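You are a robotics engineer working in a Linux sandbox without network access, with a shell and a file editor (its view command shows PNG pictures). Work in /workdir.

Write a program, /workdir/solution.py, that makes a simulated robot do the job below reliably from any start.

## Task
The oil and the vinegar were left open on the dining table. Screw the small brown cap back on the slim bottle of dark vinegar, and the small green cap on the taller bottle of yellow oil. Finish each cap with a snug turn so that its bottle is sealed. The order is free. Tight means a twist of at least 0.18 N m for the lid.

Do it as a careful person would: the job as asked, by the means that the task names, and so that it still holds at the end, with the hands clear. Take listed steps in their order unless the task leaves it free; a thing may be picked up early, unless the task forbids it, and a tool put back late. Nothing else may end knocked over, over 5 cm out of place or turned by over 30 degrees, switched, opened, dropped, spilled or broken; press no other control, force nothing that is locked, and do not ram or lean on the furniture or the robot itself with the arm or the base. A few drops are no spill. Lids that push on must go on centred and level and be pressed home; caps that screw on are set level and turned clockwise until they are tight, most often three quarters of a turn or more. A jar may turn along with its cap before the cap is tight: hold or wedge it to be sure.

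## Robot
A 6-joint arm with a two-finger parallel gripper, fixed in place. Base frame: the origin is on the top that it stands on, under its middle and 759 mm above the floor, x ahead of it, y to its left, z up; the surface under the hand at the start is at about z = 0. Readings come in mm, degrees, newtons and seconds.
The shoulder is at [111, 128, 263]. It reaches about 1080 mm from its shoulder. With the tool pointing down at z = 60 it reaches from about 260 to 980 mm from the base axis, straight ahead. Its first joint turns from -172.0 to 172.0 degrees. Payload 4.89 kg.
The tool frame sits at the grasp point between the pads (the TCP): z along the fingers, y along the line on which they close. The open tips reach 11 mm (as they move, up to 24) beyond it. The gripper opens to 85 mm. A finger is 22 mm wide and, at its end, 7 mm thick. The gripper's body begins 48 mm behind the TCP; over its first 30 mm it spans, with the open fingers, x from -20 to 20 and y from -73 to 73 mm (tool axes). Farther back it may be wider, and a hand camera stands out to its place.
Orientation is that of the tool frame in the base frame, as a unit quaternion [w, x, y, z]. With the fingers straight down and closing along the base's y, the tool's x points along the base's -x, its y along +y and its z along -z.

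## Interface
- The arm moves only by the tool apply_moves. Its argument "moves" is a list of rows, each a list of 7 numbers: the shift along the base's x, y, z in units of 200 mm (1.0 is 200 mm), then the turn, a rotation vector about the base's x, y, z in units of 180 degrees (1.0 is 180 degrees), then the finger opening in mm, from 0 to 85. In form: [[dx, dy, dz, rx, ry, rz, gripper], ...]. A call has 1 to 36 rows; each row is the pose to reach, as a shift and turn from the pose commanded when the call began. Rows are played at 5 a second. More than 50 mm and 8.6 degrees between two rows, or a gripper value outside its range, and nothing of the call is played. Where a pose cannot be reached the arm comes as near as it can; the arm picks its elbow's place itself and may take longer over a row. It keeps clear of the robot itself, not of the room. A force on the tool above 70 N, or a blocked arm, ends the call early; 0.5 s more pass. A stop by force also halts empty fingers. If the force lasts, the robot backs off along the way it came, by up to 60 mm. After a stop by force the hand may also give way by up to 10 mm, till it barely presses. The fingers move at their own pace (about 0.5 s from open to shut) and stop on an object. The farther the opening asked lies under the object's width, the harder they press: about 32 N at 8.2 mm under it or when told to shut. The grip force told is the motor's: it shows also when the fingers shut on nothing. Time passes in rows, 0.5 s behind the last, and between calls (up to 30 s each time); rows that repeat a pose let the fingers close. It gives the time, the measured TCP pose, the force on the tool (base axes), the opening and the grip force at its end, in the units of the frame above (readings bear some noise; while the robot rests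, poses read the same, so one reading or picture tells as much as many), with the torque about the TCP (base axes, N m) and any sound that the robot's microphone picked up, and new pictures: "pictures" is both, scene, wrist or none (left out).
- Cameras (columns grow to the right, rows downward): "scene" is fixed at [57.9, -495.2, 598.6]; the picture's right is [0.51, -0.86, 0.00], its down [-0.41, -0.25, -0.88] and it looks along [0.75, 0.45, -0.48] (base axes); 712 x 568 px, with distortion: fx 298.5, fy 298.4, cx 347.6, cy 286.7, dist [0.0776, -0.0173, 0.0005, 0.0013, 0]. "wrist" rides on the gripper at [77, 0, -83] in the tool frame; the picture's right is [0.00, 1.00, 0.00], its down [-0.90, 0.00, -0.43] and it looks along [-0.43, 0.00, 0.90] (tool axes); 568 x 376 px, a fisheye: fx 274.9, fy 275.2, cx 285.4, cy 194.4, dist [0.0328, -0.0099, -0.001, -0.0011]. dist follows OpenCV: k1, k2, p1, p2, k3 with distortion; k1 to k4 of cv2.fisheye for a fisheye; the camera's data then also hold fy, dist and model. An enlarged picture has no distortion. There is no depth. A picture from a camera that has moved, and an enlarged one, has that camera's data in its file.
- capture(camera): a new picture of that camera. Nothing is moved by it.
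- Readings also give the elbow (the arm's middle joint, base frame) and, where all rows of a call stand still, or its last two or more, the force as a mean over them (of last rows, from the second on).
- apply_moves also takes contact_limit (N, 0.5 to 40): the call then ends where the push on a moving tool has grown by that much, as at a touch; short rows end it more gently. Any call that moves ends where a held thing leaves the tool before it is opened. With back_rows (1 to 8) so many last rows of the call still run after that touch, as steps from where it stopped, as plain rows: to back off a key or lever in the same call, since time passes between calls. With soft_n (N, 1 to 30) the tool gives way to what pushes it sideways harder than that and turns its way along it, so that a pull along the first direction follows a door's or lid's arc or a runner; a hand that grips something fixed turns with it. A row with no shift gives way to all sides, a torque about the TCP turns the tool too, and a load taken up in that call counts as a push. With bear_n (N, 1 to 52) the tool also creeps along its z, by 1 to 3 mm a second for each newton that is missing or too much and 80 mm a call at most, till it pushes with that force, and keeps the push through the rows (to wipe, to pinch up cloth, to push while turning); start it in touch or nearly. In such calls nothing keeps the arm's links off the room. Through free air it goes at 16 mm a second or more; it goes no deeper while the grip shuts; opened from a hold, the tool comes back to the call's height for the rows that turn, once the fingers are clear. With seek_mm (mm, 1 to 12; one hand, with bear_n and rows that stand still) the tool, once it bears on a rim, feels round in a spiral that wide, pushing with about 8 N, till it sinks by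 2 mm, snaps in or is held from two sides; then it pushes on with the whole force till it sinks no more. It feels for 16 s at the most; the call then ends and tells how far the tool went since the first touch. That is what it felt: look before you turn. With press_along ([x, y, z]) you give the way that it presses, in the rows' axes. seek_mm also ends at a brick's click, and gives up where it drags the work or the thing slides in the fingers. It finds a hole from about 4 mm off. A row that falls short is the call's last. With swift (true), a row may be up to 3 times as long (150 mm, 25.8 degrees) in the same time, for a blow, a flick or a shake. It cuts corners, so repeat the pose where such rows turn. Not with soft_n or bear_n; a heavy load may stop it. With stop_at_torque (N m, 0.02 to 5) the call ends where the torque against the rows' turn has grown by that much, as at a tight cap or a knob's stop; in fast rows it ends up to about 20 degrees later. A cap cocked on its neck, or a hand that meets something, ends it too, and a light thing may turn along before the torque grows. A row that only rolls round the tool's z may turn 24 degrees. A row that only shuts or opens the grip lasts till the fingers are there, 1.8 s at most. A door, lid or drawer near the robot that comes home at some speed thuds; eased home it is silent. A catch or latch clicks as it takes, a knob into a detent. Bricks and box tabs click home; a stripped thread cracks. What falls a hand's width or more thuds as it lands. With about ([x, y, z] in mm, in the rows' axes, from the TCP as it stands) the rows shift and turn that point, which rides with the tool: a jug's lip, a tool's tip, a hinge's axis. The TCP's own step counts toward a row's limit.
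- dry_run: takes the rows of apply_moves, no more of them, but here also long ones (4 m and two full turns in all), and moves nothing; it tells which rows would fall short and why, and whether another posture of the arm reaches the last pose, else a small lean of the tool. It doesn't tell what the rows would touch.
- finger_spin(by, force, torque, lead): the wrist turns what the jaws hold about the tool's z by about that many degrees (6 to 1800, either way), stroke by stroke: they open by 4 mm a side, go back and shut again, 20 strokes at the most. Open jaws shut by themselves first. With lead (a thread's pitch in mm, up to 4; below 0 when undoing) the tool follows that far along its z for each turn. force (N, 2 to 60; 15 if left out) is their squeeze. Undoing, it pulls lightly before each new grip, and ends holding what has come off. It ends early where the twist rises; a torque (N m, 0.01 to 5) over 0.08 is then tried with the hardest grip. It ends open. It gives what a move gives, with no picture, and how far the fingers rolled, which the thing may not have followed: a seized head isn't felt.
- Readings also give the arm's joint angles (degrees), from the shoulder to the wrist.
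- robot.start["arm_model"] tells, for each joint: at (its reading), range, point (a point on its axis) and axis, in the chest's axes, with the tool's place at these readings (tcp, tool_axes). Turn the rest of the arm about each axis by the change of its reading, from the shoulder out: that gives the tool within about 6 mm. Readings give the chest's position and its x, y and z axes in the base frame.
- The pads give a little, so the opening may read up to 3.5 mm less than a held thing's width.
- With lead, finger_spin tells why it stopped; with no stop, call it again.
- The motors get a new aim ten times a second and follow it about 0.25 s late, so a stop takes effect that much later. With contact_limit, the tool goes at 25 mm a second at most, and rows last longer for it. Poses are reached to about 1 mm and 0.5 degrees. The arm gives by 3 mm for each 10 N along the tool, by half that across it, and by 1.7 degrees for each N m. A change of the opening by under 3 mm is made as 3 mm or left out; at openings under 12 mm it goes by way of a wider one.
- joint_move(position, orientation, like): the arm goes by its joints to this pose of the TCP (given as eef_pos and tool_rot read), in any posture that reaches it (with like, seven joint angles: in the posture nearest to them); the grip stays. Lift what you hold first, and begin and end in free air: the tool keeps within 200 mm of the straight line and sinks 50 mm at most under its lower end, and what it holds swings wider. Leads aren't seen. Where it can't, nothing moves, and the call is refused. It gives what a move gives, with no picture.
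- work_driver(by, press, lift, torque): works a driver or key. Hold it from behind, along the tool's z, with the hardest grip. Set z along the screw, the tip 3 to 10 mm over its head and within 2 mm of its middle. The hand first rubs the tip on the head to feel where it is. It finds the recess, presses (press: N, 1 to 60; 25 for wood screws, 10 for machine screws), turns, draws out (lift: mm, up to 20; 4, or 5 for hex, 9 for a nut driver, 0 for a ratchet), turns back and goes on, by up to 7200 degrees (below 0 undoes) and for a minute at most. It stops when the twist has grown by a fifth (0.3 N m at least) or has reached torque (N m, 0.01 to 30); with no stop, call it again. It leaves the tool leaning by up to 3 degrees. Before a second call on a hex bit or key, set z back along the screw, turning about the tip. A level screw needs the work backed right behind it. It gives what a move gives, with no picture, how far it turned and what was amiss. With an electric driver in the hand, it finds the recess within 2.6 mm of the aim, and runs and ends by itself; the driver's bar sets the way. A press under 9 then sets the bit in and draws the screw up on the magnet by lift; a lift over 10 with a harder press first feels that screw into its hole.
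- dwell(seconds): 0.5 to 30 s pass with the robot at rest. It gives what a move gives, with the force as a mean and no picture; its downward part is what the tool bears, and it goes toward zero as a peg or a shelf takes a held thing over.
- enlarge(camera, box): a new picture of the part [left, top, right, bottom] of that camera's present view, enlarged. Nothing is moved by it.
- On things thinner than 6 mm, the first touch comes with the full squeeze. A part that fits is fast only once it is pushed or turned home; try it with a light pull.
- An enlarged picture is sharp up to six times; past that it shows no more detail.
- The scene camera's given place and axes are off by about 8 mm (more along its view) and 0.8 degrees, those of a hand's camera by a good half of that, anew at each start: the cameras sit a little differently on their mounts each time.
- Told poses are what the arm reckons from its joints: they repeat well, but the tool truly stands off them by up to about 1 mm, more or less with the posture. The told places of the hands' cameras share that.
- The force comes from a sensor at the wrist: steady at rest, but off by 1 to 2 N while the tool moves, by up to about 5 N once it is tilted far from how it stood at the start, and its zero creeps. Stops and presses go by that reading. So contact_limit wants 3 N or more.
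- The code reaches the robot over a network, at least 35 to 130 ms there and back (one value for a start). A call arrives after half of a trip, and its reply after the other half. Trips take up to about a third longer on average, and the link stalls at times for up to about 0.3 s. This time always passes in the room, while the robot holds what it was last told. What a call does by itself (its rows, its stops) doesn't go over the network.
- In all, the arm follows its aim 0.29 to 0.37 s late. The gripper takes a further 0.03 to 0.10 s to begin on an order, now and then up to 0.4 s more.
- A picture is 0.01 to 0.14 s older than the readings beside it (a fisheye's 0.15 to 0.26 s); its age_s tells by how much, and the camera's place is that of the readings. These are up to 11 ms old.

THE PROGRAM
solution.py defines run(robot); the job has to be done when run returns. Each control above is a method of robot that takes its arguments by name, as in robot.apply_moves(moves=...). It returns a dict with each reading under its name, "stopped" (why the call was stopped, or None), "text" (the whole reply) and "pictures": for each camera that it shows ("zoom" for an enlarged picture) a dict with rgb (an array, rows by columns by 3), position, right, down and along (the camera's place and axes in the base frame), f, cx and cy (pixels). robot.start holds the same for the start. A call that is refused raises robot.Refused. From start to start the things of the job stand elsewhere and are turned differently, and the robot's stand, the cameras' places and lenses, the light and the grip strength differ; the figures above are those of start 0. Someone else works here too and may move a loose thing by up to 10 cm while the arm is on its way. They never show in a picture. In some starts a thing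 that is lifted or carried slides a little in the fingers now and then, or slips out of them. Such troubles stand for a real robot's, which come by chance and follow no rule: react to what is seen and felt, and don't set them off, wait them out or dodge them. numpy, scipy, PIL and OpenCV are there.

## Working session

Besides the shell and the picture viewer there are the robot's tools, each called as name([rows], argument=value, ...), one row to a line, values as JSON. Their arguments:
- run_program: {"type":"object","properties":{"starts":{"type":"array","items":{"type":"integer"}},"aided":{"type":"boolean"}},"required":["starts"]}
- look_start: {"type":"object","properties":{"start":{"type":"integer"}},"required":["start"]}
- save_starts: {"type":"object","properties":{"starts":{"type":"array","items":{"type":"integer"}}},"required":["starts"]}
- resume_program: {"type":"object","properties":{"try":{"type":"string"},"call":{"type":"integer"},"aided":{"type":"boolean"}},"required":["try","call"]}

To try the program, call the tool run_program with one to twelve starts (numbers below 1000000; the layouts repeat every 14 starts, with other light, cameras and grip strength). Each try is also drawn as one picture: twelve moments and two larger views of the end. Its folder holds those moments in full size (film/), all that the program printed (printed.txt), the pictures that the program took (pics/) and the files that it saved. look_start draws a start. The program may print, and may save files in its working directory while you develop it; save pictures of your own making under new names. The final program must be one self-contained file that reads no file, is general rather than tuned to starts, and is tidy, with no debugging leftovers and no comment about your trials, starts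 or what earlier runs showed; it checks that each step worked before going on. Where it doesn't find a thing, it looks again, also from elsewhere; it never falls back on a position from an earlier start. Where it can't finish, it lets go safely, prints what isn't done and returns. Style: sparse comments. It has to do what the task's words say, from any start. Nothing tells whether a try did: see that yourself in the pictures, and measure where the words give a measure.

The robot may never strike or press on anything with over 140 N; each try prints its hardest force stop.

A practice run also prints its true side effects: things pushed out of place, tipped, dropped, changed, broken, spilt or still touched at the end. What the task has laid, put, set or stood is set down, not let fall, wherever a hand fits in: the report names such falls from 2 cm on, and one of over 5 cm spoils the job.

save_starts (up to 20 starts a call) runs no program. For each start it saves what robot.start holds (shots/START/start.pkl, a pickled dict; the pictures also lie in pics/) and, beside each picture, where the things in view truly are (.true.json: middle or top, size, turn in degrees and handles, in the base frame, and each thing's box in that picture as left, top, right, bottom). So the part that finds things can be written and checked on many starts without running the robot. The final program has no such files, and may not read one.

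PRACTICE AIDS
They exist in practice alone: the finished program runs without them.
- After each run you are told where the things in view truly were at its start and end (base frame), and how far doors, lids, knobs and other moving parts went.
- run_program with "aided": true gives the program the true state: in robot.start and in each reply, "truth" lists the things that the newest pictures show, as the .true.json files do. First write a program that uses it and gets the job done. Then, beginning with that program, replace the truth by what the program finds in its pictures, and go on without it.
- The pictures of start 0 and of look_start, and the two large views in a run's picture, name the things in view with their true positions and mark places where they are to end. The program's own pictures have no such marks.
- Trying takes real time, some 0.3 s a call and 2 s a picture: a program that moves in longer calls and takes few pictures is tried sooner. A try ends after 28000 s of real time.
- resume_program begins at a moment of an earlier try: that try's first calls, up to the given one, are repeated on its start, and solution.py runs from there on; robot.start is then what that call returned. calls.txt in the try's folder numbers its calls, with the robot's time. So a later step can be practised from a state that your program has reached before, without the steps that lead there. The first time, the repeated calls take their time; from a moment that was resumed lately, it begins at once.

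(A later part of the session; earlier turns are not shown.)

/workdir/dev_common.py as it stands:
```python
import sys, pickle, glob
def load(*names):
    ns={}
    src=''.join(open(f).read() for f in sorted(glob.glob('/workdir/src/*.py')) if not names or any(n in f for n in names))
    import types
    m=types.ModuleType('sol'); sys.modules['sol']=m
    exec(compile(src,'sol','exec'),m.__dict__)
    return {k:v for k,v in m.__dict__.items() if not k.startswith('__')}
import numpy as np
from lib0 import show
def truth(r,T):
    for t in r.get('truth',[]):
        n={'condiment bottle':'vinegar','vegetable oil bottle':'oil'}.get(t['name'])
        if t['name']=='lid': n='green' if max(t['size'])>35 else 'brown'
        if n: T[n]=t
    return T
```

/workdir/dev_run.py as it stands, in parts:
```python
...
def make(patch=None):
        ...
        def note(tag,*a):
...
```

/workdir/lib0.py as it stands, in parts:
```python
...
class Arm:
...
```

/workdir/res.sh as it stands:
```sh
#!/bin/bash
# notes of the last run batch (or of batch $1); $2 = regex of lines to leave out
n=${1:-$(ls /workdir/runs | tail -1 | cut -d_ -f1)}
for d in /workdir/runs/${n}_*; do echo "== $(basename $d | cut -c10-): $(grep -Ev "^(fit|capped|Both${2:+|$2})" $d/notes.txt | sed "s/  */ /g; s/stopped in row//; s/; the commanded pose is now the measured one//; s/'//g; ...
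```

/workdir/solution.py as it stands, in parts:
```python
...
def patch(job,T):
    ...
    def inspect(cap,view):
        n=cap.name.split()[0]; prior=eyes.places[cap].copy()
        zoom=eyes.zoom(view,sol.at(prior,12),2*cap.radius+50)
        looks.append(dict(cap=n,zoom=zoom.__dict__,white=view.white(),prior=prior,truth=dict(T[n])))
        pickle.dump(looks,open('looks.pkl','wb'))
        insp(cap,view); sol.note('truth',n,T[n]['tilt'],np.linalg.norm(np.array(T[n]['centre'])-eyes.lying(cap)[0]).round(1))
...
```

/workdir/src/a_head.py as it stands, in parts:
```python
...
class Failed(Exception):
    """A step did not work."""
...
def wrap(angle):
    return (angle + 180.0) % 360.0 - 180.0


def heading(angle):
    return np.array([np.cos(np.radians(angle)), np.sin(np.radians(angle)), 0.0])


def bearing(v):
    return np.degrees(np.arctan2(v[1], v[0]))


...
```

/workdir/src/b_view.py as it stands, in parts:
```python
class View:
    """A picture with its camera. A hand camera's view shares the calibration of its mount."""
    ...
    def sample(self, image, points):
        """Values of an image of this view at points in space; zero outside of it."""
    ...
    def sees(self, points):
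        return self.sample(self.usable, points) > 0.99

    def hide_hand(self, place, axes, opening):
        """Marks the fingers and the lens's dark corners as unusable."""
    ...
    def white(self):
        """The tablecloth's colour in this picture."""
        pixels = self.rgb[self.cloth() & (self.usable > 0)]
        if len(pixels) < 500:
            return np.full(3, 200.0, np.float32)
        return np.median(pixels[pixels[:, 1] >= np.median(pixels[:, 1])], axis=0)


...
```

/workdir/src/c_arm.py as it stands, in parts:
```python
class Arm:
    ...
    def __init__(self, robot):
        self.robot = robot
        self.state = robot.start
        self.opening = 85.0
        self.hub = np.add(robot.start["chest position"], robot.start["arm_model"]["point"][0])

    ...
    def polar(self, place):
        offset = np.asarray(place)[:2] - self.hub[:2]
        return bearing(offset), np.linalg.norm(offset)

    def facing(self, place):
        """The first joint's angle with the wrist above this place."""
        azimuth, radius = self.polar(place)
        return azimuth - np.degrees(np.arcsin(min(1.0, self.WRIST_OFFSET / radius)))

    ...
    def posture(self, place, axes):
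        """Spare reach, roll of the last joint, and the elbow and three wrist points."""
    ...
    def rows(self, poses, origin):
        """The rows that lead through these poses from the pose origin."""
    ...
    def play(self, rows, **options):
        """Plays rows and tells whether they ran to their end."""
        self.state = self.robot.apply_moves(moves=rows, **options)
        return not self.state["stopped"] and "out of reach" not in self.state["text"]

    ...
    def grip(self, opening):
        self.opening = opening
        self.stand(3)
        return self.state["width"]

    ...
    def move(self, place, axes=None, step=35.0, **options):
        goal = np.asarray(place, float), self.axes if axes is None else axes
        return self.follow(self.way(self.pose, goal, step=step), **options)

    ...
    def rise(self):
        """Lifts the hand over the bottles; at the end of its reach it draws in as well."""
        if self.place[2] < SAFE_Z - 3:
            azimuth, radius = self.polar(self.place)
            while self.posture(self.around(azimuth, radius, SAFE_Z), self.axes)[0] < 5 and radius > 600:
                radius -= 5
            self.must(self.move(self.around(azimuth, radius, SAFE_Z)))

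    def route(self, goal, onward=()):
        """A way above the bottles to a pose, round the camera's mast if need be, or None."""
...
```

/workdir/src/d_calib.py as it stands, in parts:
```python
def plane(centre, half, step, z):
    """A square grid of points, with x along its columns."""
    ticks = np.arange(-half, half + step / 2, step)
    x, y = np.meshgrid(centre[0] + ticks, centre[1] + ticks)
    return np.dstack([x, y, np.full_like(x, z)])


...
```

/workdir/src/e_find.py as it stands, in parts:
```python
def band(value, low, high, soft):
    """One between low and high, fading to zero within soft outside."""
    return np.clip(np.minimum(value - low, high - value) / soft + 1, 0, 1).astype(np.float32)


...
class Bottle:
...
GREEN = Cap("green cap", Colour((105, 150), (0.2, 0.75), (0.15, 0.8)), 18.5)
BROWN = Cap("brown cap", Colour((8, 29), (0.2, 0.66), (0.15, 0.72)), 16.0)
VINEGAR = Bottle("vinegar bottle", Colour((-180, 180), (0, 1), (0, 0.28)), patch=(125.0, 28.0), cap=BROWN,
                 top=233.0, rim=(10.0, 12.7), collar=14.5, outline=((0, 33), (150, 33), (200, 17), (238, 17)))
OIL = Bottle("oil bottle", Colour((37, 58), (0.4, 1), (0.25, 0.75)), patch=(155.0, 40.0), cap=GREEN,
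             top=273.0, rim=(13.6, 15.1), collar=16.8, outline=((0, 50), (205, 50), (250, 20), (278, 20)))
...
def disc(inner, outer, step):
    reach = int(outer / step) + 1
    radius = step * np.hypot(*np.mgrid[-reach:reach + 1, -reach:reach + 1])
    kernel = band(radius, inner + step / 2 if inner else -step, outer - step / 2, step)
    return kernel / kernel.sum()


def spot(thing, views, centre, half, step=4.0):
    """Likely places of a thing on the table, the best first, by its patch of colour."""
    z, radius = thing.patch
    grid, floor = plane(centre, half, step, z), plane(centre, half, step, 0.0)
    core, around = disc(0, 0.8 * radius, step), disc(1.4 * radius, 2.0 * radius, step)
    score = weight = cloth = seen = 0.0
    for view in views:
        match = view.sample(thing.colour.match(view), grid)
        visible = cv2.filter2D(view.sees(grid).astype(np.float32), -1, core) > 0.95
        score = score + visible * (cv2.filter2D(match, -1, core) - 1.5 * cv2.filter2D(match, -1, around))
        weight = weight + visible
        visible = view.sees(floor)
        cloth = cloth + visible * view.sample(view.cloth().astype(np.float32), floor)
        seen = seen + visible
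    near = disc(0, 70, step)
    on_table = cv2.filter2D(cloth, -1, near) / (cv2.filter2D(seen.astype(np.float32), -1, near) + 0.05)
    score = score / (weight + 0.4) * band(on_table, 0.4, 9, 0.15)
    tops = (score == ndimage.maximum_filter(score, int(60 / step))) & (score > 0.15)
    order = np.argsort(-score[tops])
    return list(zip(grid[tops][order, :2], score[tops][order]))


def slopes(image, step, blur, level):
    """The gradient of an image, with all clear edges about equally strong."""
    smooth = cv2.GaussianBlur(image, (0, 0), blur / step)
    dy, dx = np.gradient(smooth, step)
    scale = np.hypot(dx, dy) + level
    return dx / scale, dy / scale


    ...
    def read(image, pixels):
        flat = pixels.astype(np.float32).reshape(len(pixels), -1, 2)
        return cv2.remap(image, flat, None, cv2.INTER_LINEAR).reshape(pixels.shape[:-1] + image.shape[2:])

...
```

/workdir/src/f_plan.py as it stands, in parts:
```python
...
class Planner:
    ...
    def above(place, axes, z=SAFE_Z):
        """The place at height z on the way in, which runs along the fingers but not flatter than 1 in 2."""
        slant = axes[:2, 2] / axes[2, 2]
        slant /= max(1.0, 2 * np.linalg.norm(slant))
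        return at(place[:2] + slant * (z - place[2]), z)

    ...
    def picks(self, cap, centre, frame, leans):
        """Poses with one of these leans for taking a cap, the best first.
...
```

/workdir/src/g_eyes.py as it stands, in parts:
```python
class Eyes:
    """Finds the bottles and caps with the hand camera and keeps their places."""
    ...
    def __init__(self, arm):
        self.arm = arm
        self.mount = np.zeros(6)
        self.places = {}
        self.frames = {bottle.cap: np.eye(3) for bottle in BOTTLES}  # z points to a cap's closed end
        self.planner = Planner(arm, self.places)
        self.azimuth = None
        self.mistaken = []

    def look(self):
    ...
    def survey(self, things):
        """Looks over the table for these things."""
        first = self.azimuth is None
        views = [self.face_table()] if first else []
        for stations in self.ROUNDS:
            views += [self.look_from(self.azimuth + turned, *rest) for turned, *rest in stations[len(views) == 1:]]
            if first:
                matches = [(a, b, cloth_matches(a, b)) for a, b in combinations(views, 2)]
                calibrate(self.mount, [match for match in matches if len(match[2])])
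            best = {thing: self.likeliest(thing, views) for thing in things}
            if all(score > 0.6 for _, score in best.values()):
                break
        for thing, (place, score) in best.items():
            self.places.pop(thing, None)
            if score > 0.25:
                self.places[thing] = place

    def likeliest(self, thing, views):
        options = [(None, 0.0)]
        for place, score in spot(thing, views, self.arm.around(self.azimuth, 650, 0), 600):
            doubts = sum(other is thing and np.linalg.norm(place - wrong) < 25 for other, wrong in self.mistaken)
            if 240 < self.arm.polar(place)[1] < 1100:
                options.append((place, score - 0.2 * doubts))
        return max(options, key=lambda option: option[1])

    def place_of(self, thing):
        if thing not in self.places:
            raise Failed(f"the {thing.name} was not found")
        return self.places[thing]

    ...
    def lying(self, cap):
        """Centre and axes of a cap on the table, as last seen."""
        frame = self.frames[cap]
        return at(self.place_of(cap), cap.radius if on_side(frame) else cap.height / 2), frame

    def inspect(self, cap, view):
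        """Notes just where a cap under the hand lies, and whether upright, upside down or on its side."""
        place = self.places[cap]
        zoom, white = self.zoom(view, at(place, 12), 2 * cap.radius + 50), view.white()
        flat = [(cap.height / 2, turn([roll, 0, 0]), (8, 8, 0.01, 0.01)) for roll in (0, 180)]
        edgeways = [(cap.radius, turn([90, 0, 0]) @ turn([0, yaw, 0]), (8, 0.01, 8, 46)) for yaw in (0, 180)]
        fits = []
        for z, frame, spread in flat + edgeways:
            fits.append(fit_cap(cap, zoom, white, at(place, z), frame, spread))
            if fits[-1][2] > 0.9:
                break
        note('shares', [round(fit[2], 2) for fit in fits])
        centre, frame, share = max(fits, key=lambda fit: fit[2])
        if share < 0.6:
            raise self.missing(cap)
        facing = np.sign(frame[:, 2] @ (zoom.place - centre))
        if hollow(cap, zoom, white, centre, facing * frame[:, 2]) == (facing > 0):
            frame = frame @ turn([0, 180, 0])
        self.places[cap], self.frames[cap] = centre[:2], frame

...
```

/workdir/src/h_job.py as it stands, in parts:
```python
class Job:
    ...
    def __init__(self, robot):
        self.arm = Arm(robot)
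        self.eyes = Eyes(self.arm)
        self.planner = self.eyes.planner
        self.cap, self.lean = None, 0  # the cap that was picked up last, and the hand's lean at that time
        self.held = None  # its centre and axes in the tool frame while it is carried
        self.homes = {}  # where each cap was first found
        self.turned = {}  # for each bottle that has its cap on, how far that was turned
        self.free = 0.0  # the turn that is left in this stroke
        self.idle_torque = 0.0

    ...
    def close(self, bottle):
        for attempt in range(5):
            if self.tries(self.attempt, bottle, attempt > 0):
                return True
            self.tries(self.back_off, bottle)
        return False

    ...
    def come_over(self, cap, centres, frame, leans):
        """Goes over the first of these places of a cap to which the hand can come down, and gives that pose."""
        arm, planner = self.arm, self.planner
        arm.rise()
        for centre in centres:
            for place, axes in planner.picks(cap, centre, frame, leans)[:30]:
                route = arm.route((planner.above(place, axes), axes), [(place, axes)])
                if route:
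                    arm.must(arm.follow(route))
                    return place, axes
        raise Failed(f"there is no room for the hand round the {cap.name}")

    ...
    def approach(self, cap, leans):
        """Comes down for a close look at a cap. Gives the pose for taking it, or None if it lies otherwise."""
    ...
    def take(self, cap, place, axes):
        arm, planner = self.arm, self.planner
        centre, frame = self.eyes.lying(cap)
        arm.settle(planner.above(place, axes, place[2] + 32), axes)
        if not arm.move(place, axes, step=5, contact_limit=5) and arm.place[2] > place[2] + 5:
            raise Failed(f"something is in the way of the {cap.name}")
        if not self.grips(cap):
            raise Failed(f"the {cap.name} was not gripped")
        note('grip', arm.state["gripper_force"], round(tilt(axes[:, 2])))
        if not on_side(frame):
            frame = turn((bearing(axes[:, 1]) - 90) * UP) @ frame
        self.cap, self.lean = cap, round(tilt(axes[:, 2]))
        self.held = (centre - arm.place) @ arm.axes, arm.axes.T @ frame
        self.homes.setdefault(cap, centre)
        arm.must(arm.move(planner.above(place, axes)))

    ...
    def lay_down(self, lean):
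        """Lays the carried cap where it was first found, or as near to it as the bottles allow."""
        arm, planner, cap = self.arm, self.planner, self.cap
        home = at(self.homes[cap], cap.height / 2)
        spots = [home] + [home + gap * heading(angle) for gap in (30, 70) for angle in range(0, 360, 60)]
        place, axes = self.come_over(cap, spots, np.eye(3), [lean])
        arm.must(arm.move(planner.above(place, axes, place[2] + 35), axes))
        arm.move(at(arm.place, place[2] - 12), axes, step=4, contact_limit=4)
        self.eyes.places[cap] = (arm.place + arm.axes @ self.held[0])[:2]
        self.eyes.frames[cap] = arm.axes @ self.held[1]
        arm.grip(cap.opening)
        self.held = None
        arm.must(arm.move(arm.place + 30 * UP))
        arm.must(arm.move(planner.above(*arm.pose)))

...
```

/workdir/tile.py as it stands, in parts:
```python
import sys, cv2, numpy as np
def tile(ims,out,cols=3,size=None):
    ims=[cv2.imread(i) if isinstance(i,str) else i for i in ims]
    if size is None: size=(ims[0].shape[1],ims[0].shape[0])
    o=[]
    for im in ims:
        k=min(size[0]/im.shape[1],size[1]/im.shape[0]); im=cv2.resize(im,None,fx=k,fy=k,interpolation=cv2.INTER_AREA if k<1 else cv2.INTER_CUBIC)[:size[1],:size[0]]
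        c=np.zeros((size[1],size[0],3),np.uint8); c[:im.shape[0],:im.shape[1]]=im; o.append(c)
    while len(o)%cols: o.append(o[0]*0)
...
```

run_program(starts=[70,71,73,75,77], aided=true)

```text
start 70: the program ran to its end; ended at 777 s after 485 calls; force stops 0; side effects: none; picture: runs/030_start70/film.png
truly, at the start (base frame, mm): condiment bottle middle [520.0, -518.0, 117.0], turned -106.0 degrees; vegetable oil bottle middle [662.0, -642.0, 137.0], turned 160.0 degrees; pomegranate middle [396.0, -28.0, 44.0], turned 155.0 degrees; persimmon middle [472.0, -8.0, 31.0], turned 135.0 degrees; feijoa middle [451.0, -83.0, 21.0], turned 45.0 degrees; persimmon middle [376.0, -103.0, 30.0], turned -176.0 degrees; fruit platter middle [396.0, -28.0, 12.0], turned 135.0 degrees; feijoa middle [416.0, 47.0, 21.0], turned 165.0 degrees; feijoa middle [321.0, -48.0, 21.0], turned -75.0 degrees; persimmon middle [339.0, 28.0, 29.0], turned -53.0 degrees
truly, at the end (base frame, mm): condiment bottle middle [517.0, -519.0, 117.0], turned -117.0 degrees; vegetable oil bottle middle [663.0, -643.0, 137.0], turned 160.0 degrees
truly, parts that move: sunday evening lid turns from 0 (shut) to 85 (open) degrees: -0 at the start, -0 to -0 on the way, -0 at the end; saturday evening lid turns from 0 (shut) to 85 (open) degrees: -0 at the start, -0 to -0 on the way, -0 at the end; friday evening lid turns from 0 (shut) to 85 (open) degrees: -0 at the start, -0 to -0 on the way, -0 at the end; sunday morning lid turns from 0 (shut) to 85 (open) degrees: -0 at the start, -0 to -0 on the way, -0 at the end; thursday evening lid turns from 0 (shut) to 85 (open) degrees: -0 at the start, -0 to -0 on the way, -0 at the end; wednesday evening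 lid turns from 0 (shut) to 85 (open) degrees: -0 at the start, -0 to -0 on the way, -0 at the end; friday morning lid turns from 0 (shut) to 85 (open) degrees: -0 at the start, -0 to -0 on the way, -0 at the end; saturday morning lid turns from 0 (shut) to 85 (open) degrees: -0 at the start, -0 to -0 on the way, -0 at the end
Both bottles are sealed.

start 71: the program ran to its end; ended at 980 s after 762 calls; force stops 0; side effects: none; picture: runs/030_start71/film.png
truly, at the start (base frame, mm): condiment bottle middle [337.0, 744.0, 117.0], turned 153.0 degrees; vegetable oil bottle middle [-19.0, 764.0, 137.0], turned 128.0 degrees
truly, at the end (base frame, mm): condiment bottle middle [337.0, 744.0, 117.0], turned 153.0 degrees; vegetable oil bottle middle [-18.0, 764.0, 137.0], turned 126.0 degrees
truly, parts that move: sunday evening lid turns from 0 (shut) to 85 (open) degrees: -0 at the start, -0 to -0 on the way, -0 at the end; saturday evening lid turns from 0 (shut) to 85 (open) degrees: -0 at the start, -0 to -0 on the way, -0 at the end; friday evening lid turns from 0 (shut) to 85 (open) degrees: -0 at the start, -0 to -0 on the way, -0 at the end; sunday morning lid turns from 0 (shut) to 85 (open) degrees: -0 at the start, -0 to -0 on the way, -0 at the end; thursday evening lid turns from 0 (shut) to 85 (open) degrees: -0 at the start, -0 to -0 on the way, -0 at the end; saturday morning lid turns from 0 (shut) to 85 (open) degrees: -0 at the start, -0 to -0 on the way, -0 at the end
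MOVED brown [182.0, 731.0, 316.0] [196.0, 660.0, 9.0] 180 43.1
Trouble: there is no room for the hand round the brown cap.
Trouble: there is no room for the hand round the brown cap.
Trouble: there is no room for the hand round the brown cap.
Trouble: there is no room for the hand round the brown cap.
Trouble: there is no room for the hand round the brown cap.
MOVED green [10.0, 487.0, 317.0] [81.0, 623.0, 18.0] 90 538.8
Trouble: there is no room for the hand round the brown cap.
Trouble: there is no room for the hand round the brown cap.
Trouble: there is no room for the hand round the brown cap.
Trouble: there is no room for the hand round the brown cap.
Trouble: there is no room for the hand round the brown cap.
Not done: the brown cap is not tight on the vinegar bottle.

start 73: the program ran to its end; ended at 806 s after 534 calls; force stops 0; side effects: none; picture: runs/030_start73/film.png
truly, at the start (base frame, mm): condiment bottle middle [550.0, -334.0, 117.0], turned 93.0 degrees; vegetable oil bottle middle [890.0, -150.0, 137.0], turned 63.0 degrees; sunday morning lid middle [704.0, 143.0, 19.0], turned to -0.0 degrees (shut 0.0, open 85.0); sunday evening lid middle [704.0, 96.0, 19.0], turned to -0.0 degrees (shut 0.0, open 85.0); saturday morning lid middle [736.0, 143.0, 19.0], turned to -0.0 degrees (shut 0.0, open 85.0); saturday evening lid middle [736.0, 96.0, 19.0], turned to -0.0 degrees (shut 0.0, open 85.0); friday morning lid middle [768.0, 143.0, 19.0], turned to -0.0 degrees (shut 0.0, open 85.0); friday evening lid middle [768.0, 96.0, 19.0], turned to -0.0 degrees (shut 0.0, open 85.0)
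truly, at the end (base frame, mm): condiment bottle middle [549.0, -335.0, 117.0], turned 88.0 degrees; vegetable oil bottle middle [891.0, -151.0, 137.0], turned 58.0 degrees
truly, parts that move: sunday morning lid turns from 0 (shut) to 85 (open) degrees: -0 at the start, -0 to -0 on the way, -0 at the end; sunday evening lid turns from 0 (shut) to 85 (open) degrees: -0 at the start, -0 to -0 on the way, -0 at the end; saturday morning lid turns from 0 (shut) to 85 (open) degrees: -0 at the start, -0 to -0 on the way, -0 at the end; saturday evening lid turns from 0 (shut) to 85 (open) degrees: -0 at the start, -0 to -0 on the way, -0 at the end; friday morning lid turns from 0 (shut) to 85 (open) degrees: -0 at the start, -0 to -0 on the way, -0 at the end; friday evening lid turns from 0 (shut) to 85 (open) degrees: -0 at the start, -0 to -0 on the way, -0 at the end; thursday evening lid turns from 0 (shut) to 85 (open) degrees: -0 at the start, -0 to -0 on the way, -0 at the end; wednesday evening lid turns from 0 (shut) to 85 (open) degrees: -0 at the start, -0 to -0 on the way, -0 at the end
Both bottles are sealed.

start 75: the program ran to its end; ended at 660 s after 764 calls; force stops 0; side effects: none; picture: runs/030_start75/film.png
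truly, at the start (base frame, mm): condiment bottle middle [309.0, -551.0, 117.0], turned 96.0 degrees; vegetable oil bottle middle [268.0, -861.0, 137.0], turned -79.0 degrees
truly, at the end (base frame, mm): condiment bottle middle [309.0, -549.0, 117.0], turned 88.0 degrees; vegetable oil bottle middle [269.0, -863.0, 137.0], turned -85.0 degrees
truly, parts that move: sunday evening lid turns from 0 (shut) to 85 (open) degrees: -0 at the start, -0 to -0 on the way, -0 at the end; saturday evening lid turns from 0 (shut) to 85 (open) degrees: -0 at the start, -0 to -0 on the way, -0 at the end; friday evening lid turns from 0 (shut) to 85 (open) degrees: -0 at the start, -0 to -0 on the way, -0 at the end; sunday morning lid turns from 0 (shut) to 85 (open) degrees: -0 at the start, -0 to -0 on the way, -0 at the end; saturday morning lid turns from 0 (shut) to 85 (open) degrees: -0 at the start, -0 to -0 on the way, -0 at the end; thursday evening lid turns from 0 (shut) to 85 (open) degrees: -0 at the start, -0 to -0 on the way, -0 at the end; wednesday evening lid turns from 0 (shut) to 85 (open) degrees: -0 at the start, -0 to -0 on the way, -0 at the end; friday morning lid turns from 0 (shut) to 85 (open) degrees: -0 at the start, -0 to -0 on the way, -0 at the end
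Both bottles are sealed.

start 77: the program ran to its end; ended at 900 s after 2040 calls; force stops 0; side effects: none; picture: runs/030_start77/film.png
truly, at the start (base frame, mm): condiment bottle middle [159.0, -757.0, 117.0], turned 21.0 degrees; vegetable oil bottle middle [251.0, -490.0, 137.0], turned -109.0 degrees; pomegranate middle [460.0, -400.0, 44.0], turned 110.0 degrees; persimmon middle [393.0, -439.0, 30.0], turned 139.0 degrees; persimmon middle [460.0, -319.0, 29.0], turned -98.0 degrees; feijoa middle [393.0, -361.0, 21.0], turned -120.0 degrees; persimmon middle [528.0, -439.0, 31.0], turned 90.0 degrees; feijoa middle [460.0, -478.0, 21.0], turned 0.0 degrees
truly, at the end (base frame, mm): condiment bottle middle [159.0, -757.0, 117.0], turned 21.0 degrees; vegetable oil bottle middle [252.0, -492.0, 137.0], turned -126.0 degrees
truly, parts that move: sunday evening lid turns from 0 (shut) to 85 (open) degrees: -0 at the start, -0 to -0 on the way, -0 at the end; saturday evening lid turns from 0 (shut) to 85 (open) degrees: -0 at the start, -0 to -0 on the way, -0 at the end; friday evening lid turns from 0 (shut) to 85 (open) degrees: -0 at the start, -0 to -0 on the way, -0 at the end; thursday evening lid turns from 0 (shut) to 85 (open) degrees: -0 at the start, -0 to -0 on the way, -0 at the end; sunday morning lid turns from 0 (shut) to 85 (open) degrees: -0 at the start, -0 to -0 on the way, -0 at the end
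MOVED brown [-60.0, -821.0, 317.0] [-59.0, -761.0, 9.0] 180 61.9
Trouble: the brown cap is not where it was seen.
Trouble: there is no room for the hand round the brown cap.
Trouble: there is no room for the hand round the brown cap.
Trouble: there is no room for the hand round the brown cap.
Trouble: there is no room for the hand round the brown cap.
Trouble: there is no room for the hand round the brown cap.
Trouble: there is no room for the hand round the brown cap.
Trouble: there is no room for the hand round the brown cap.
Trouble: there is no room for the hand round the brown cap.
Trouble: there is no room for the hand round the brown cap.
Not done: the brown cap is not tight on the vinegar bottle.
```

```bash
cd /workdir && bash res.sh 030 'grip|rose|firm|held|seat' 1900
```

```text
== 70: set brown [455, -641, 16] 90 |set green [405, -367, 9] 180 |shares [np.float64(0.2), np.float64(0.24), np.float64(0.97)] |hollow 1.01 |truth brown 90 1.9 |lies [ 0.89 0.45 -0. ] [-1.4 4.7 6.4] 5 |shares [np.float64(0.46), np.float64(0.43), np.float64(0.97)] |hollow 0 |truth brown 90 1.1 |lies [-0.89 -0.46 0. ] [-1.2 0.3 0. ] 35 |shares [np.float64(0.52), np.float64(0.42), np.float64(0.97)] |hollow 1.04 |truth brown 90 1.3 |lies [-0.89 -0.45 0. ] [0.3 0. 0. ] 35 |shares [np.float64(0.99)] |hollow 0.93 |truth brown 0 1.8 |lies [0. 0. 1.] [0.6 0.5 0. ] 5 |pecks 1 [ -0.8 -0.5 -12.3] |done true 270 b-11|shares [np.float64(0.73), np.float64(0.82), np.float64(0.52), np.float64(0.48)] |hollow 5.07 |truth green 180 1.3 |lies [ 0. -0. -1.] [-1. -0.4 0. ] 7 |shares [np.float64(0.78), np.float64(0.83), np.float64(0.5), np.float64(0.52)] |hollow 5.69 |truth green 180 0.9 |lies [ 0. -0. -1.] [-0.4 0. 0. ] 35 |shares [np.float64(0.42), np.float64(0.48), np.float64(0.92)] |hollow 0 |truth green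 90 1.5 |lies [-0.05 1. -0. ] [ 1.4 -2.1 0. ] 35 |shares [np.float64(0.96)] |hollow 0.92 |truth green 0 1.2 |lies [0. 0. 1.] [ 0.8 -3.4 0. ] 7 |pecks 0 [ -0.4 -0.3 -14.8] |done true 270 b1|END {vinegar: (117, 0), oil: (137, 0), brown: (228, 0), green: (268, 0)}|
== 71: FAILED there is no room for the hand round the brown cap |set brown [182, 731, 317] 0 |MOVED brown [182, 731, 316] [196, 660, 9] 180 43.1|set green [86, 619, 9] 180 |shares [np.float64(0.77), np.float64(0.82), np.float64(0.57), np.float64(0.71)] |hollow 5.24 |truth brown 180 0.4 |lies [-0. -0. -1.] [-1.6 2.5 0. ] 5 |shares [np.float64(0.77), np.float64(0.82), np.float64(0.57), np.float64(0.59)] |hollow 4.79 |truth brown 180 0.2 |lies [-0. -0. -1.] [-0.4 -0.5 0. ] 35 |Trouble: there is no room for the hand round the brown cap.|shares [np.float64(0.76), np.float64(0.79), np.float64(0.52), np.float64(0.49)] |hollow 5.05 |truth brown 180 0.3 |lies [ 0. -0. -1.] [0.1 0.3 0. ] 35 |Trouble: there is no room for the hand round the brown cap.|shares [np.float64(0.7), np.float64(0.82), np.float64(0.54), np.float64(0.56)] |hollow 5.27 |truth brown 180 0.8 |lies [-0. -0. -1.] [-0.2 0.6 0. ] 35 |Trouble: there is no room for the hand round the brown cap.|shares [np.float64(0.69), np.float64(0.78), np.float64(0.53), np.float64(0.52)] |hollow 4.78 |truth brown 180 0.1 |lies [ 0. -0. -1.] [ 0.3 -0.2 0. ] 35 |Trouble: there is no room for the hand round the brown cap.|shares [np.float64(0.71), np.float64(0.81), np.float64(0.52), np.float64(0.57)] |hollow 4.77 |truth brown 180 0.4 |lies [-0. -0. -1.] [-0.8 0.4 0. ] 35 |Trouble: there is no room for the hand round the brown cap.|shares [np.float64(0.79), np.float64(0.82), np.float64(0.57), np.float64(0.54)] |hollow 4.37 |truth green 180 1.1 |lies [ 0. -0. -1.] [-3.5 2.1 0. ]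 5 |shares [np.float64(0.78), np.float64(0.82), np.float64(0.5), np.float64(0.51)] |hollow 4.64 |truth green 180 1.2 |lies [-0. -0. -1.] [ 0.5 -0.1 0. ] 35 |MOVED green [10, 487, 317] [81, 623, 18] 90 538.8|shares [np.float64(0.54), np.float64(0.51), np.float64(0.93)] |hollow 0 |truth green 90 1.4 |lies [-1. -0.02 0. ] [2.4 3.2 0. ] 35 |shares [np.float64(0.93)] |hol
== 73: set brown [822, -380, 16] 90 |set green [578, -213, 18] 90 |shares [np.float64(0.31), np.float64(0.33), np.float64(0.92)] |hollow 1.03 |truth brown 90 1.4 |lies [-0.61 -0.79 0. ] [-8.1 -3.1 6.4] 5 |shares [np.float64(0.56), np.float64(0.57), np.float64(0.99)] |hollow 0.95 |truth brown 90 1.2 |lies [-0.64 -0.77 0. ] [0.7 0.1 0. ] 35 |shares [np.float64(0.92)] |hollow 0.71 |truth brown 0 1.6 |lies [-0. 0. 1.] [-3. 0.3 0. ] 5 |pecks 0 [ 0.5 -0.5 -13.2] |done true 271 b-5|shares [np.float64(0.26), np.float64(0.32), np.float64(0.93)] |hollow 1.05 |truth green 90 1.6 |lies [-0.79 -0.61 0. ] [-1.6 5.8 8.9] 5 |shares [np.float64(0.52), np.float64(0.48), np.float64(0.94)] |hollow 0.98 |truth green 90 0.8 |lies [ 0.8 0.6 -0. ] [-0.9 -1.9 0. ] 35 |shares [np.float64(0.46), np.float64(0.44), np.float64(0.98)] |hollow 0.95 |truth green 90 0.7 |lies [ 0.8 0.6 -0. ] [0.5 0.2 0. ] 35 |shares [np.float64(0.98)] |hollow 0.78 |truth green 0 1 |lies [-0. 0. 1.] [-0.3 1.6 0. ] 5 |pecks 0 [ 0.1 -0.6 -12.9] |done true 270 b-5|END {vinegar: (117, 0), oil: (137, 0), green: (268, 0), brown: (228, 0)}|
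== 75: FAILED there is no room for the hand round the brown cap |set brown [120, -730, 16] 90 |set green [292, -464, 18] 90 |shares [np.float64(0.39), np.float64(0.32), np.float64(0.93)] |hollow 1.21 |truth brown 90 1.7 |lies [ 0.99 0.16 -0. ] [2.6 8.1 6.4] 5 |shares [np.float64(0.51), np.float64(0.46), np.float64(0.97)] |hollow 1.1 |truth brown 90 0.9 |lies [-0.98 -0.19 0. ] [-1.1 1. 0. ] 35 |shares [np.float64(0.42), np.float64(0.51), np.float64(0.96)] |hollow 0.85 |truth brown 90 0.6 |lies [-0.98 -0.18 0. ] [-0.1 -0.3 0. ] 35 |shares [np.float64(0.98)] |hollow 1.42 |truth brown 0 1.7 |lies [0. 0. 1.] [1.4 0.5 0. ] 5 |pecks 0 [ -0.1 0.4 -11.7] |done true 270 b-8|shares [np.float64(0.22), np.float64(0.36), np.float64(0.84), np.float64(0.9)] |hollow 0 |truth green 90 1.3 |lies [ 0.71 0.7 -0. ] [-0.4 7.7 7.9] 12 |shares [np.float64(0.58), np.float64(0.43), np.float64(0.88), np.float64(0.94)] |hollow 0.9 |truth green 90 1.3 |lies [ 0.7 0.71 -0. ] [ 0. -1.3 0. ] 35 |shares [np.float64(0.97)] |hollow 0.93 |truth green 0 1.3 |lies [0. 0. 1.] [0.4 1. 0. ] 12 |pecks 1 [ 0.6 1. -11.6] |done true 269 b-6|END {vinegar: (117, 0), oil: (137, 0), brown: (228, 0), green: (268, 0)}|
== 77: FAILED there is no room for the hand round the brown cap |set brown [-60, -821, 317] 0 |FAILED there is no room for the hand round the green cap |set green [230, -620, 9] 0 |MOVED brown [-60, -821, 317] [-59, -761, 9] 180 61.9|shares [np.float64(0.16), np.float64(0.16), np.float64(0.11), np.float64(0.13)] |Trouble: the brown cap is not where it was seen.|shares [np.float64(0.83), np.float64(0.88), np.float64(0.3), np.float64(0.63)] |hollow 5.12 |truth brown 180 1.5 |lies [ 0. -0. -1.] [-4.9 -2.1 0. ] 5 |shares [np.float64(0.7), np.float64(0.77), np.float64(0.54), np.float64(0.57)] |hollow 4.56 |truth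 brown 180 1.4 |lies [ 0. -0. -1.] [0.2 0.7 0. ] 35 |Trouble: there is no room for the hand round the brown cap.|shares [np.float64(0.57), np.float64(0.56), np.float64(0.96)] |hollow 2.29 |truth brown 90 0.8 |lies [ 0.98 -0.21 0. ] [-4.8 0.5 0. ] 35 |Trouble: there is no room for the hand round the brown cap.|shares [np.float64(0.59), np.float64(0.64), np.float64(0.93)] |hollow 1.23 |truth brown 90 1 |lies [-0.96 0.28 -0. ] [-0.3 0.5 0. ] 35 |shares [np.float64(0.52), np.float64(0.53), np.float64(0.94)] |hollow 1.35 |truth brown 90 0.9 |lies [-0.96 0.27 -0. ] [-0.1 -0.1 0. ] 35 |Trouble: there is no room for the hand round the brown cap.|shares [np.float64(0.46), np.float64(0.62), np.float64(0.97)] |hollow 1.34 |truth brown 90 1.2 |lies [-0.92 0.38 -0. ] [0.1 0.3 0. ] 35 |Trouble: there is no room for the hand round the brown cap.|shares [np.float64(0.96)] |hollow 0.96 |truth green 0 1.3 |lies [0. 0. 1.] [-0.8 1.1 0. ] 20 |pecks 0 [ 0.8 -0.7 -11.8] |done true 270 b-17|shares [np.float64(0.57), np.float64(0.63), np.float64(0.97)] |hollow 1.29 |truth brown 90 0.6 |lies [-0.93 0.38 -0. ] [0.4 0.2 0. ] 35 |Trouble: there is no room for the hand round the brown cap.|shares [np.float64(0.67), np.float64(0.63), np.float64(0.96)] |hollow 1.17 |truth brown 90 1.4 |lies [-0.93 0.38 
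```

```bash
cd /workdir; cat > exp_lay.py <<'E'
import sys; sys.path.insert(0,'/workdir')
from dev_run import *
def patch(job,T):
    import sol
    arm,eyes,pl=job.arm,job.eyes,job.planner
    job.survey(); sol.note=lambda *a:None; out=open('dbg.txt','w')
    print(arm.robot.start['arm_model']['range'],file=out)
    cap=sol.BROWN; arm.opening=cap.opening
    pose=job.approach(cap,[35]); arm.move(pl.above(*pose)); c=eyes.lying(cap)[0]
    print('polar',arm.polar(c),'roll now',arm.posture(*arm.pose)[1],file=out)
    for p,a in pl.picks(cap,c,np.eye(3),[-50]):
        poses=arm.way(arm.pose,(pl.above(p,a),a),swing=True)+[(p,a)]
        few=poses[::-1][::len(poses)//34+1][::-1]
        t=arm.robot.dry_run(moves=arm.rows(few,arm.pose))['text']
        print('rel yaw',round(sol.wrap(sol.bearing(a[:,0])-arm.facing(c))),'roll',round(arm.posture(p,a)[1]),'spare',round(min(arm.posture(*q)[0] for q in poses)),len(few),t[:330].replace('\n',' '),file=out)
    out.close()
run=make(patch)
E
cp exp_lay.py solution.py
```

```text
(no output)
```

run_program(starts=[71,77], aided=true)

```text
start 71: the program ran to its end; ended at 41 s after 28 calls; force stops 0; side effects: none; picture: runs/031_start71/film.png
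truly, at the start (base frame, mm): condiment bottle middle [337.0, 744.0, 117.0], turned 153.0 degrees; vegetable oil bottle middle [-19.0, 764.0, 137.0], turned 128.0 degrees
truly, at the end (base frame, mm): condiment bottle middle [337.0, 744.0, 117.0], turned 153.0 degrees; vegetable oil bottle middle [-19.0, 764.0, 137.0], turned 128.0 degrees

start 77: the program ran to its end; ended at 52 s after 45 calls; force stops 0; side effects: none; picture: runs/031_start77/film.png
truly, at the start (base frame, mm): condiment bottle middle [159.0, -757.0, 117.0], turned 21.0 degrees; vegetable oil bottle middle [251.0, -490.0, 137.0], turned -109.0 degrees; pomegranate middle [460.0, -400.0, 44.0], turned 110.0 degrees; persimmon middle [393.0, -439.0, 30.0], turned 139.0 degrees; persimmon middle [460.0, -319.0, 29.0], turned -98.0 degrees; feijoa middle [393.0, -361.0, 21.0], turned -120.0 degrees; persimmon middle [528.0, -439.0, 31.0], turned 90.0 degrees; feijoa middle [460.0, -478.0, 21.0], turned 0.0 degrees
truly, at the end (base frame, mm): condiment bottle middle [159.0, -757.0, 117.0], turned 21.0 degrees; vegetable oil bottle middle [251.0, -490.0, 137.0], turned -109.0 degrees
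```

```bash
cd /workdir && cat runs/031_*/dbg.txt | cut -c1-360
```

```text
[[-170.0, 170.0], [-95.0, 112.0], [0.0, 0.0], [2.0, 164.0], [-66.0, 273.0], [-170.0, 170.0], [-175.0, 175.0]]
polar (np.float64(79.7206288446427), np.float64(893.8622288660852)) roll now -6.241407631242221
[[-170.0, 170.0], [-95.0, 112.0], [0.0, 0.0], [2.0, 164.0], [-66.0, 273.0], [-170.0, 170.0], [-175.0, 175.0]]
polar (np.float64(-88.66318749015538), np.float64(879.1787726594101)) roll now -96.84123262577383
rel yaw 85 roll 77 spare -70 18 would fall short: row 9, 10, 11, 12, 13, 14, 15, 16, 17, 18 (row 9: joint 3 at its end (1 is at the shoulder); short by 2.0 mm and 5.0 degrees; another posture of the arm reaches the last pose)
rel yaw 75 roll 93 spare -39 19 would fall short: row 10, 11, 12, 13, 14, 15, 16, 17 (row 10: joint 3 at its end (1 is at the shoulder); short by 2.0 mm and 3.0 degrees; another posture of the arm reaches the last pose)
rel yaw 65 roll 108 spare -13 19 would fall short: row 2, 3, 4, 5, 6, 7, 8, 11, 12, 13, 14, 18, 19 (row 2: the arm would meet the robot's body; short by 2.0 mm and 13.0 degrees; another posture of the arm reaches the last pose)
```

```bash
cd /workdir && python - <<'E'
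def sub(f,a,b,n=1):
    s=open(f).read(); assert s.count(a)>=1,(f,a); open(f,'w').write(s.replace(a,b) if n==0 else s.replace(a,b,n))
e='src/e_find.py'
s=open(e).read(); a=s.index('def spot('); b=s.index('def slopes(')
s=s[:a]+'''def cloth_share(views, floor, kernel):
    """How much of the table round each point of a grid is bare white cloth."""
    cloth = seen = 0.0
    for view in views:
        visible = view.sees(floor).astype(np.float32)
        cloth = cloth + visible * view.sample(view.cloth().astype(np.float32), floor)
        seen = seen + visible
    return cv2.filter2D(cloth, -1, kernel) / (cv2.filter2D(seen, -1, kernel) + 0.05)


def summits(grid, score, apart, least):
    """Places and heights of the separate peaks of a score, the highest first."""
    tops = (score == ndimage.maximum_filter(score, apart)) & (score > least)
    order = np.argsort(-score[tops])
    return list(zip(grid[tops][order, :2], score[tops][order]))


def spot(thing, views, centre, half, step=4.0):
    """Likely places of a thing on the table, the best first, by its patch of colour."""
    z, radius = thing.patch
    grid = plane(centre, half, step, z)
    core, around = disc(0, 0.8 * radius, step), disc(1.4 * radius, 2.0 * radius, step)
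    score = weight = 0.0
    for view in views:
        match = view.sample(thing.colour.match(view), grid)
        visible = cv2.filter2D(view.sees(grid).astype(np.float32), -1, core) > 0.95
        score = score + visible * (cv2.filter2D(match, -1, core) - 1.5 * cv2.filter2D(match, -1, around))
        weight = weight + visible
    on_table = cloth_share(views, plane(centre, half, step, 0.0), disc(0, 70, step))
    return summits(grid, score / (weight + 0.4) * band(on_table, 0.4, 9, 0.15), int(60 / step), 0.15)


'''+s[b:]
open(e,'w').write(s)
g='src/g_eyes.py'
sub(g,'''        self.mistaken = []
''','''        self.views = []
        self.mistaken = []
''')
sub(g,'''        for thing, (place, score) in best.items():
''','''        self.views = views
        for thing, (place, score) in best.items():
''')
sub(g,'''    def place_of(self, thing):''','''    def free_spots(self, cap):
        """Places with bare cloth all round that are easy to reach, the best first."""
        floor = plane(self.arm.around(self.azimuth, 650, 0), 500, 4.0, 0.0)
        score = sum(cloth_share(self.views, floor, disc(0, radius, 4.0)) for radius in (35, 140))
        score *= band(np.linalg.norm(floor[..., :2] - self.arm.hub[:2], axis=-1), 560, 740, 150)
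        for thing, place in self.places.items():
            if thing is not cap:
                score *= band(np.linalg.norm(floor[..., :2] - place, axis=-1), 160, np.inf, 150)
        score -= np.linalg.norm(floor[..., :2] - self.arm.place[:2], axis=-1) / 4000
        return [at(place, cap.height / 2) for place, _ in summits(floor, score, 20, 1.0)[:6]]

    def place_of(self, thing):''')
h='src/h_job.py'
sub(h,'''        """Lays the carried cap where it was first found, or as near to it as the bottles allow."""
        arm, planner, cap = self.arm, self.planner, self.cap
        home = at(self.homes[cap], cap.height / 2)
        spots = [home] + [home + gap * heading(angle) for gap in (30, 70) for angle in range(0, 360, 60)]
        place, axes = self.come_over(cap, spots, np.eye(3), [lean])
''','''        """Lays the carried cap on a free part of the table."""
        arm, planner, cap = self.arm, self.planner, self.cap
        place, axes = self.come_over(cap, self.eyes.free_spots(cap), np.eye(3), [lean])
''')
sub(h,"        self.homes.setdefault(cap, centre)\n","")
sub(h,"        self.homes = {}  # where each cap was first found\n","")
sub(h,"leans)[:30]:","leans)[:24:2]:")
sub(g,"[round(fit[2], 2) for fit in fits]","*[int(100 * fit[2]) for fit in fits]")
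E
cat > t_free.py <<'E'
from dev_common import *
import cv2
from tile import tile
ns=load(); import sol
from sol import *
st=pickle.load(open(sorted(glob.glob('shots/*/start.pkl'))[0],'rb'))
class R: start=st
ims=[]
for f in sorted(glob.glob('runs/025_*/data.pkl')+glob.glob('runs/023_*/data.pkl')+glob.glob('runs/031_*/data.pkl'))[1:17]:
    D=pickle.load(open(f,'rb')); arm=Arm(R); e=Eyes(arm); caps=[d for d in D if d['kind']=='capture']
    k=next(i for i,d in enumerate(D) if d['kind']=='enlarge')-3
    views=[]
    for d in caps[max(0,k-4):k]:
        v=View(d['pic'],D[-1]['mount']); v.hide_hand(d['place'],d['axes'],d['width']); views.append(v)
    e.azimuth=arm.polar(caps[k-2]['place'])[0]; e.views=views
    for t in (VINEGAR,OIL,BROWN,GREEN):
        p,s=e.likeliest(t,views)
        if p is not None: e.places[t]=p
    arm.state=dict(arm.state,eef_pos=at(e.places[VINEGAR],335))
    sp=e.free_spots(BROWN); c=arm.around(e.azimuth,650,0); g=plane(c,500,3.,0.)
    w=[v.sees(g)[...,None]*1. for v in views]; im=(sum(v.sample(v.rgb,g)*a for v,a in zip(views,w))/(sum(w)+1e-6)).astype(np.uint8)[...,::-1].copy()
    for i,p in enumerate(sp):
        q=tuple(int(x) for x in (p[:2]-g[0,0,:2])/3); cv2.circle(im,q,9,(0,0,255) if i==0 else (255,0,0),2)
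    ims.append(im)
tile(ims,'v/a.png',4,(320,320))
E
python t_free.py
```

```text
(no output)
```

View /workdir/v/a.png

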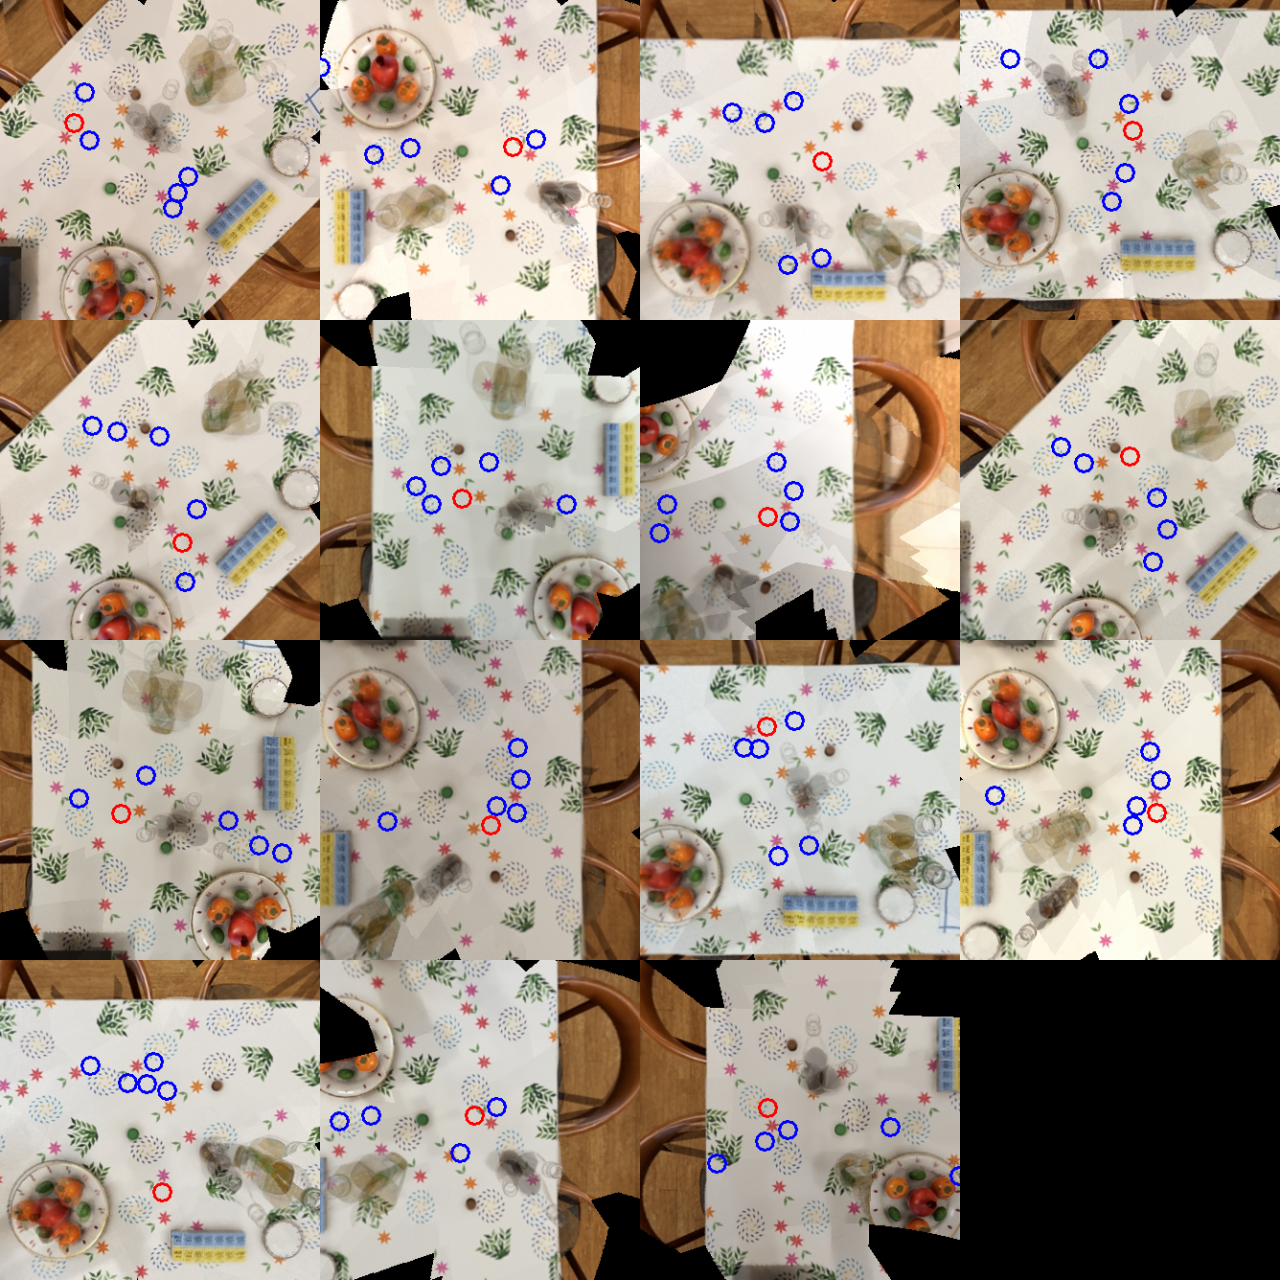

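```bash
cd /workdir && sed -i 's/summits(floor, score, 20, 1.0)\[:6\]/summits(floor, score, 20, 1.45)[:5]/' src/g_eyes.py && cat > exp_drop.py <<'E'
# practice only: lets each cap fall late in its first carry; the job then has to recover
import sys; sys.path.insert(0,'/workdir')
from dev_run import *
def patch(job,T):
    import sol
    rng=np.random.default_rng(int(abs(job.arm.place[0])*10)); arm,eyes,pl=job.arm,job.eyes,job.planner
    travel=arm.travel; left={sol.BROWN:2,sol.GREEN:1}; looks=[]; insp=eyes.inspect; survey=job.survey
    def inspect(cap,view):
        n=cap.name.split()[0]; prior=eyes.places[cap].copy()
        zoom=eyes.zoom(view,sol.at(prior,12),2*cap.radius+50)
        looks.append(dict(cap=n,zoom=zoom.__dict__,white=view.white(),prior=prior,truth=dict(T.get(n,{}))))
        pickle.dump(looks,open('looks.pkl','wb'))
        insp(cap,view); sol.note('truth',T[n]['tilt'],np.linalg.norm(np.array(T[n]['centre'])-eyes.lying(cap)[0]).round(1))
    eyes.inspect=inspect
    def drop(place,axes):
        if not job.held or not left[job.cap]: return travel(place,axes)
        left[job.cap]-=1; arm.rise(); poses=arm.route((place,axes))
        i=max(1,len(poses)-rng.integers(0,4)); rows=arm.rows(poses+poses[-1:],arm.pose)
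        for r in rows[i-1:]: r[-1]=60.
        arm.play(rows[:36]); arm.grip(60); job.held=None; n=job.cap.name.split()[0]; T[n]=dict(T[n],tilt='?'); last[0]=job.cap
        raise sol.Failed('DROP')
    last=[None]
    def surv():
        survey()
        if last[0]:
            cap=last[0]; last[0]=None; t=T[cap.name.split()[0]]; c=np.array(t['centre'])
            q=min(('vinegar','oil'),key=lambda q:np.linalg.norm(c[:2]-T[q]['centre'][:2])); d=c[:2]-T[q]['centre'][:2]; az,r=arm.polar(T[q]['centre'])
            sol.note('LANDED',cap.name[:5],'z',c[2],'tilt',t['tilt'],q[:3],int(np.linalg.norm(d)),'dir',int(sol.wrap(sol.bearing(d)-az)),'r',int(r),'err',cap in eyes.places and np.linalg.norm(eyes.places[cap]-c[:2]).round())
    arm.travel=drop; job.survey=surv; sol.print=lambda *a:sol.note('>',*a) if 'DROP' not in a[0] and 'MOVED' not in a[0] else None
    job.run()
run=make(patch)
E
cp exp_drop.py solution.py
```

```text
(no output)
```

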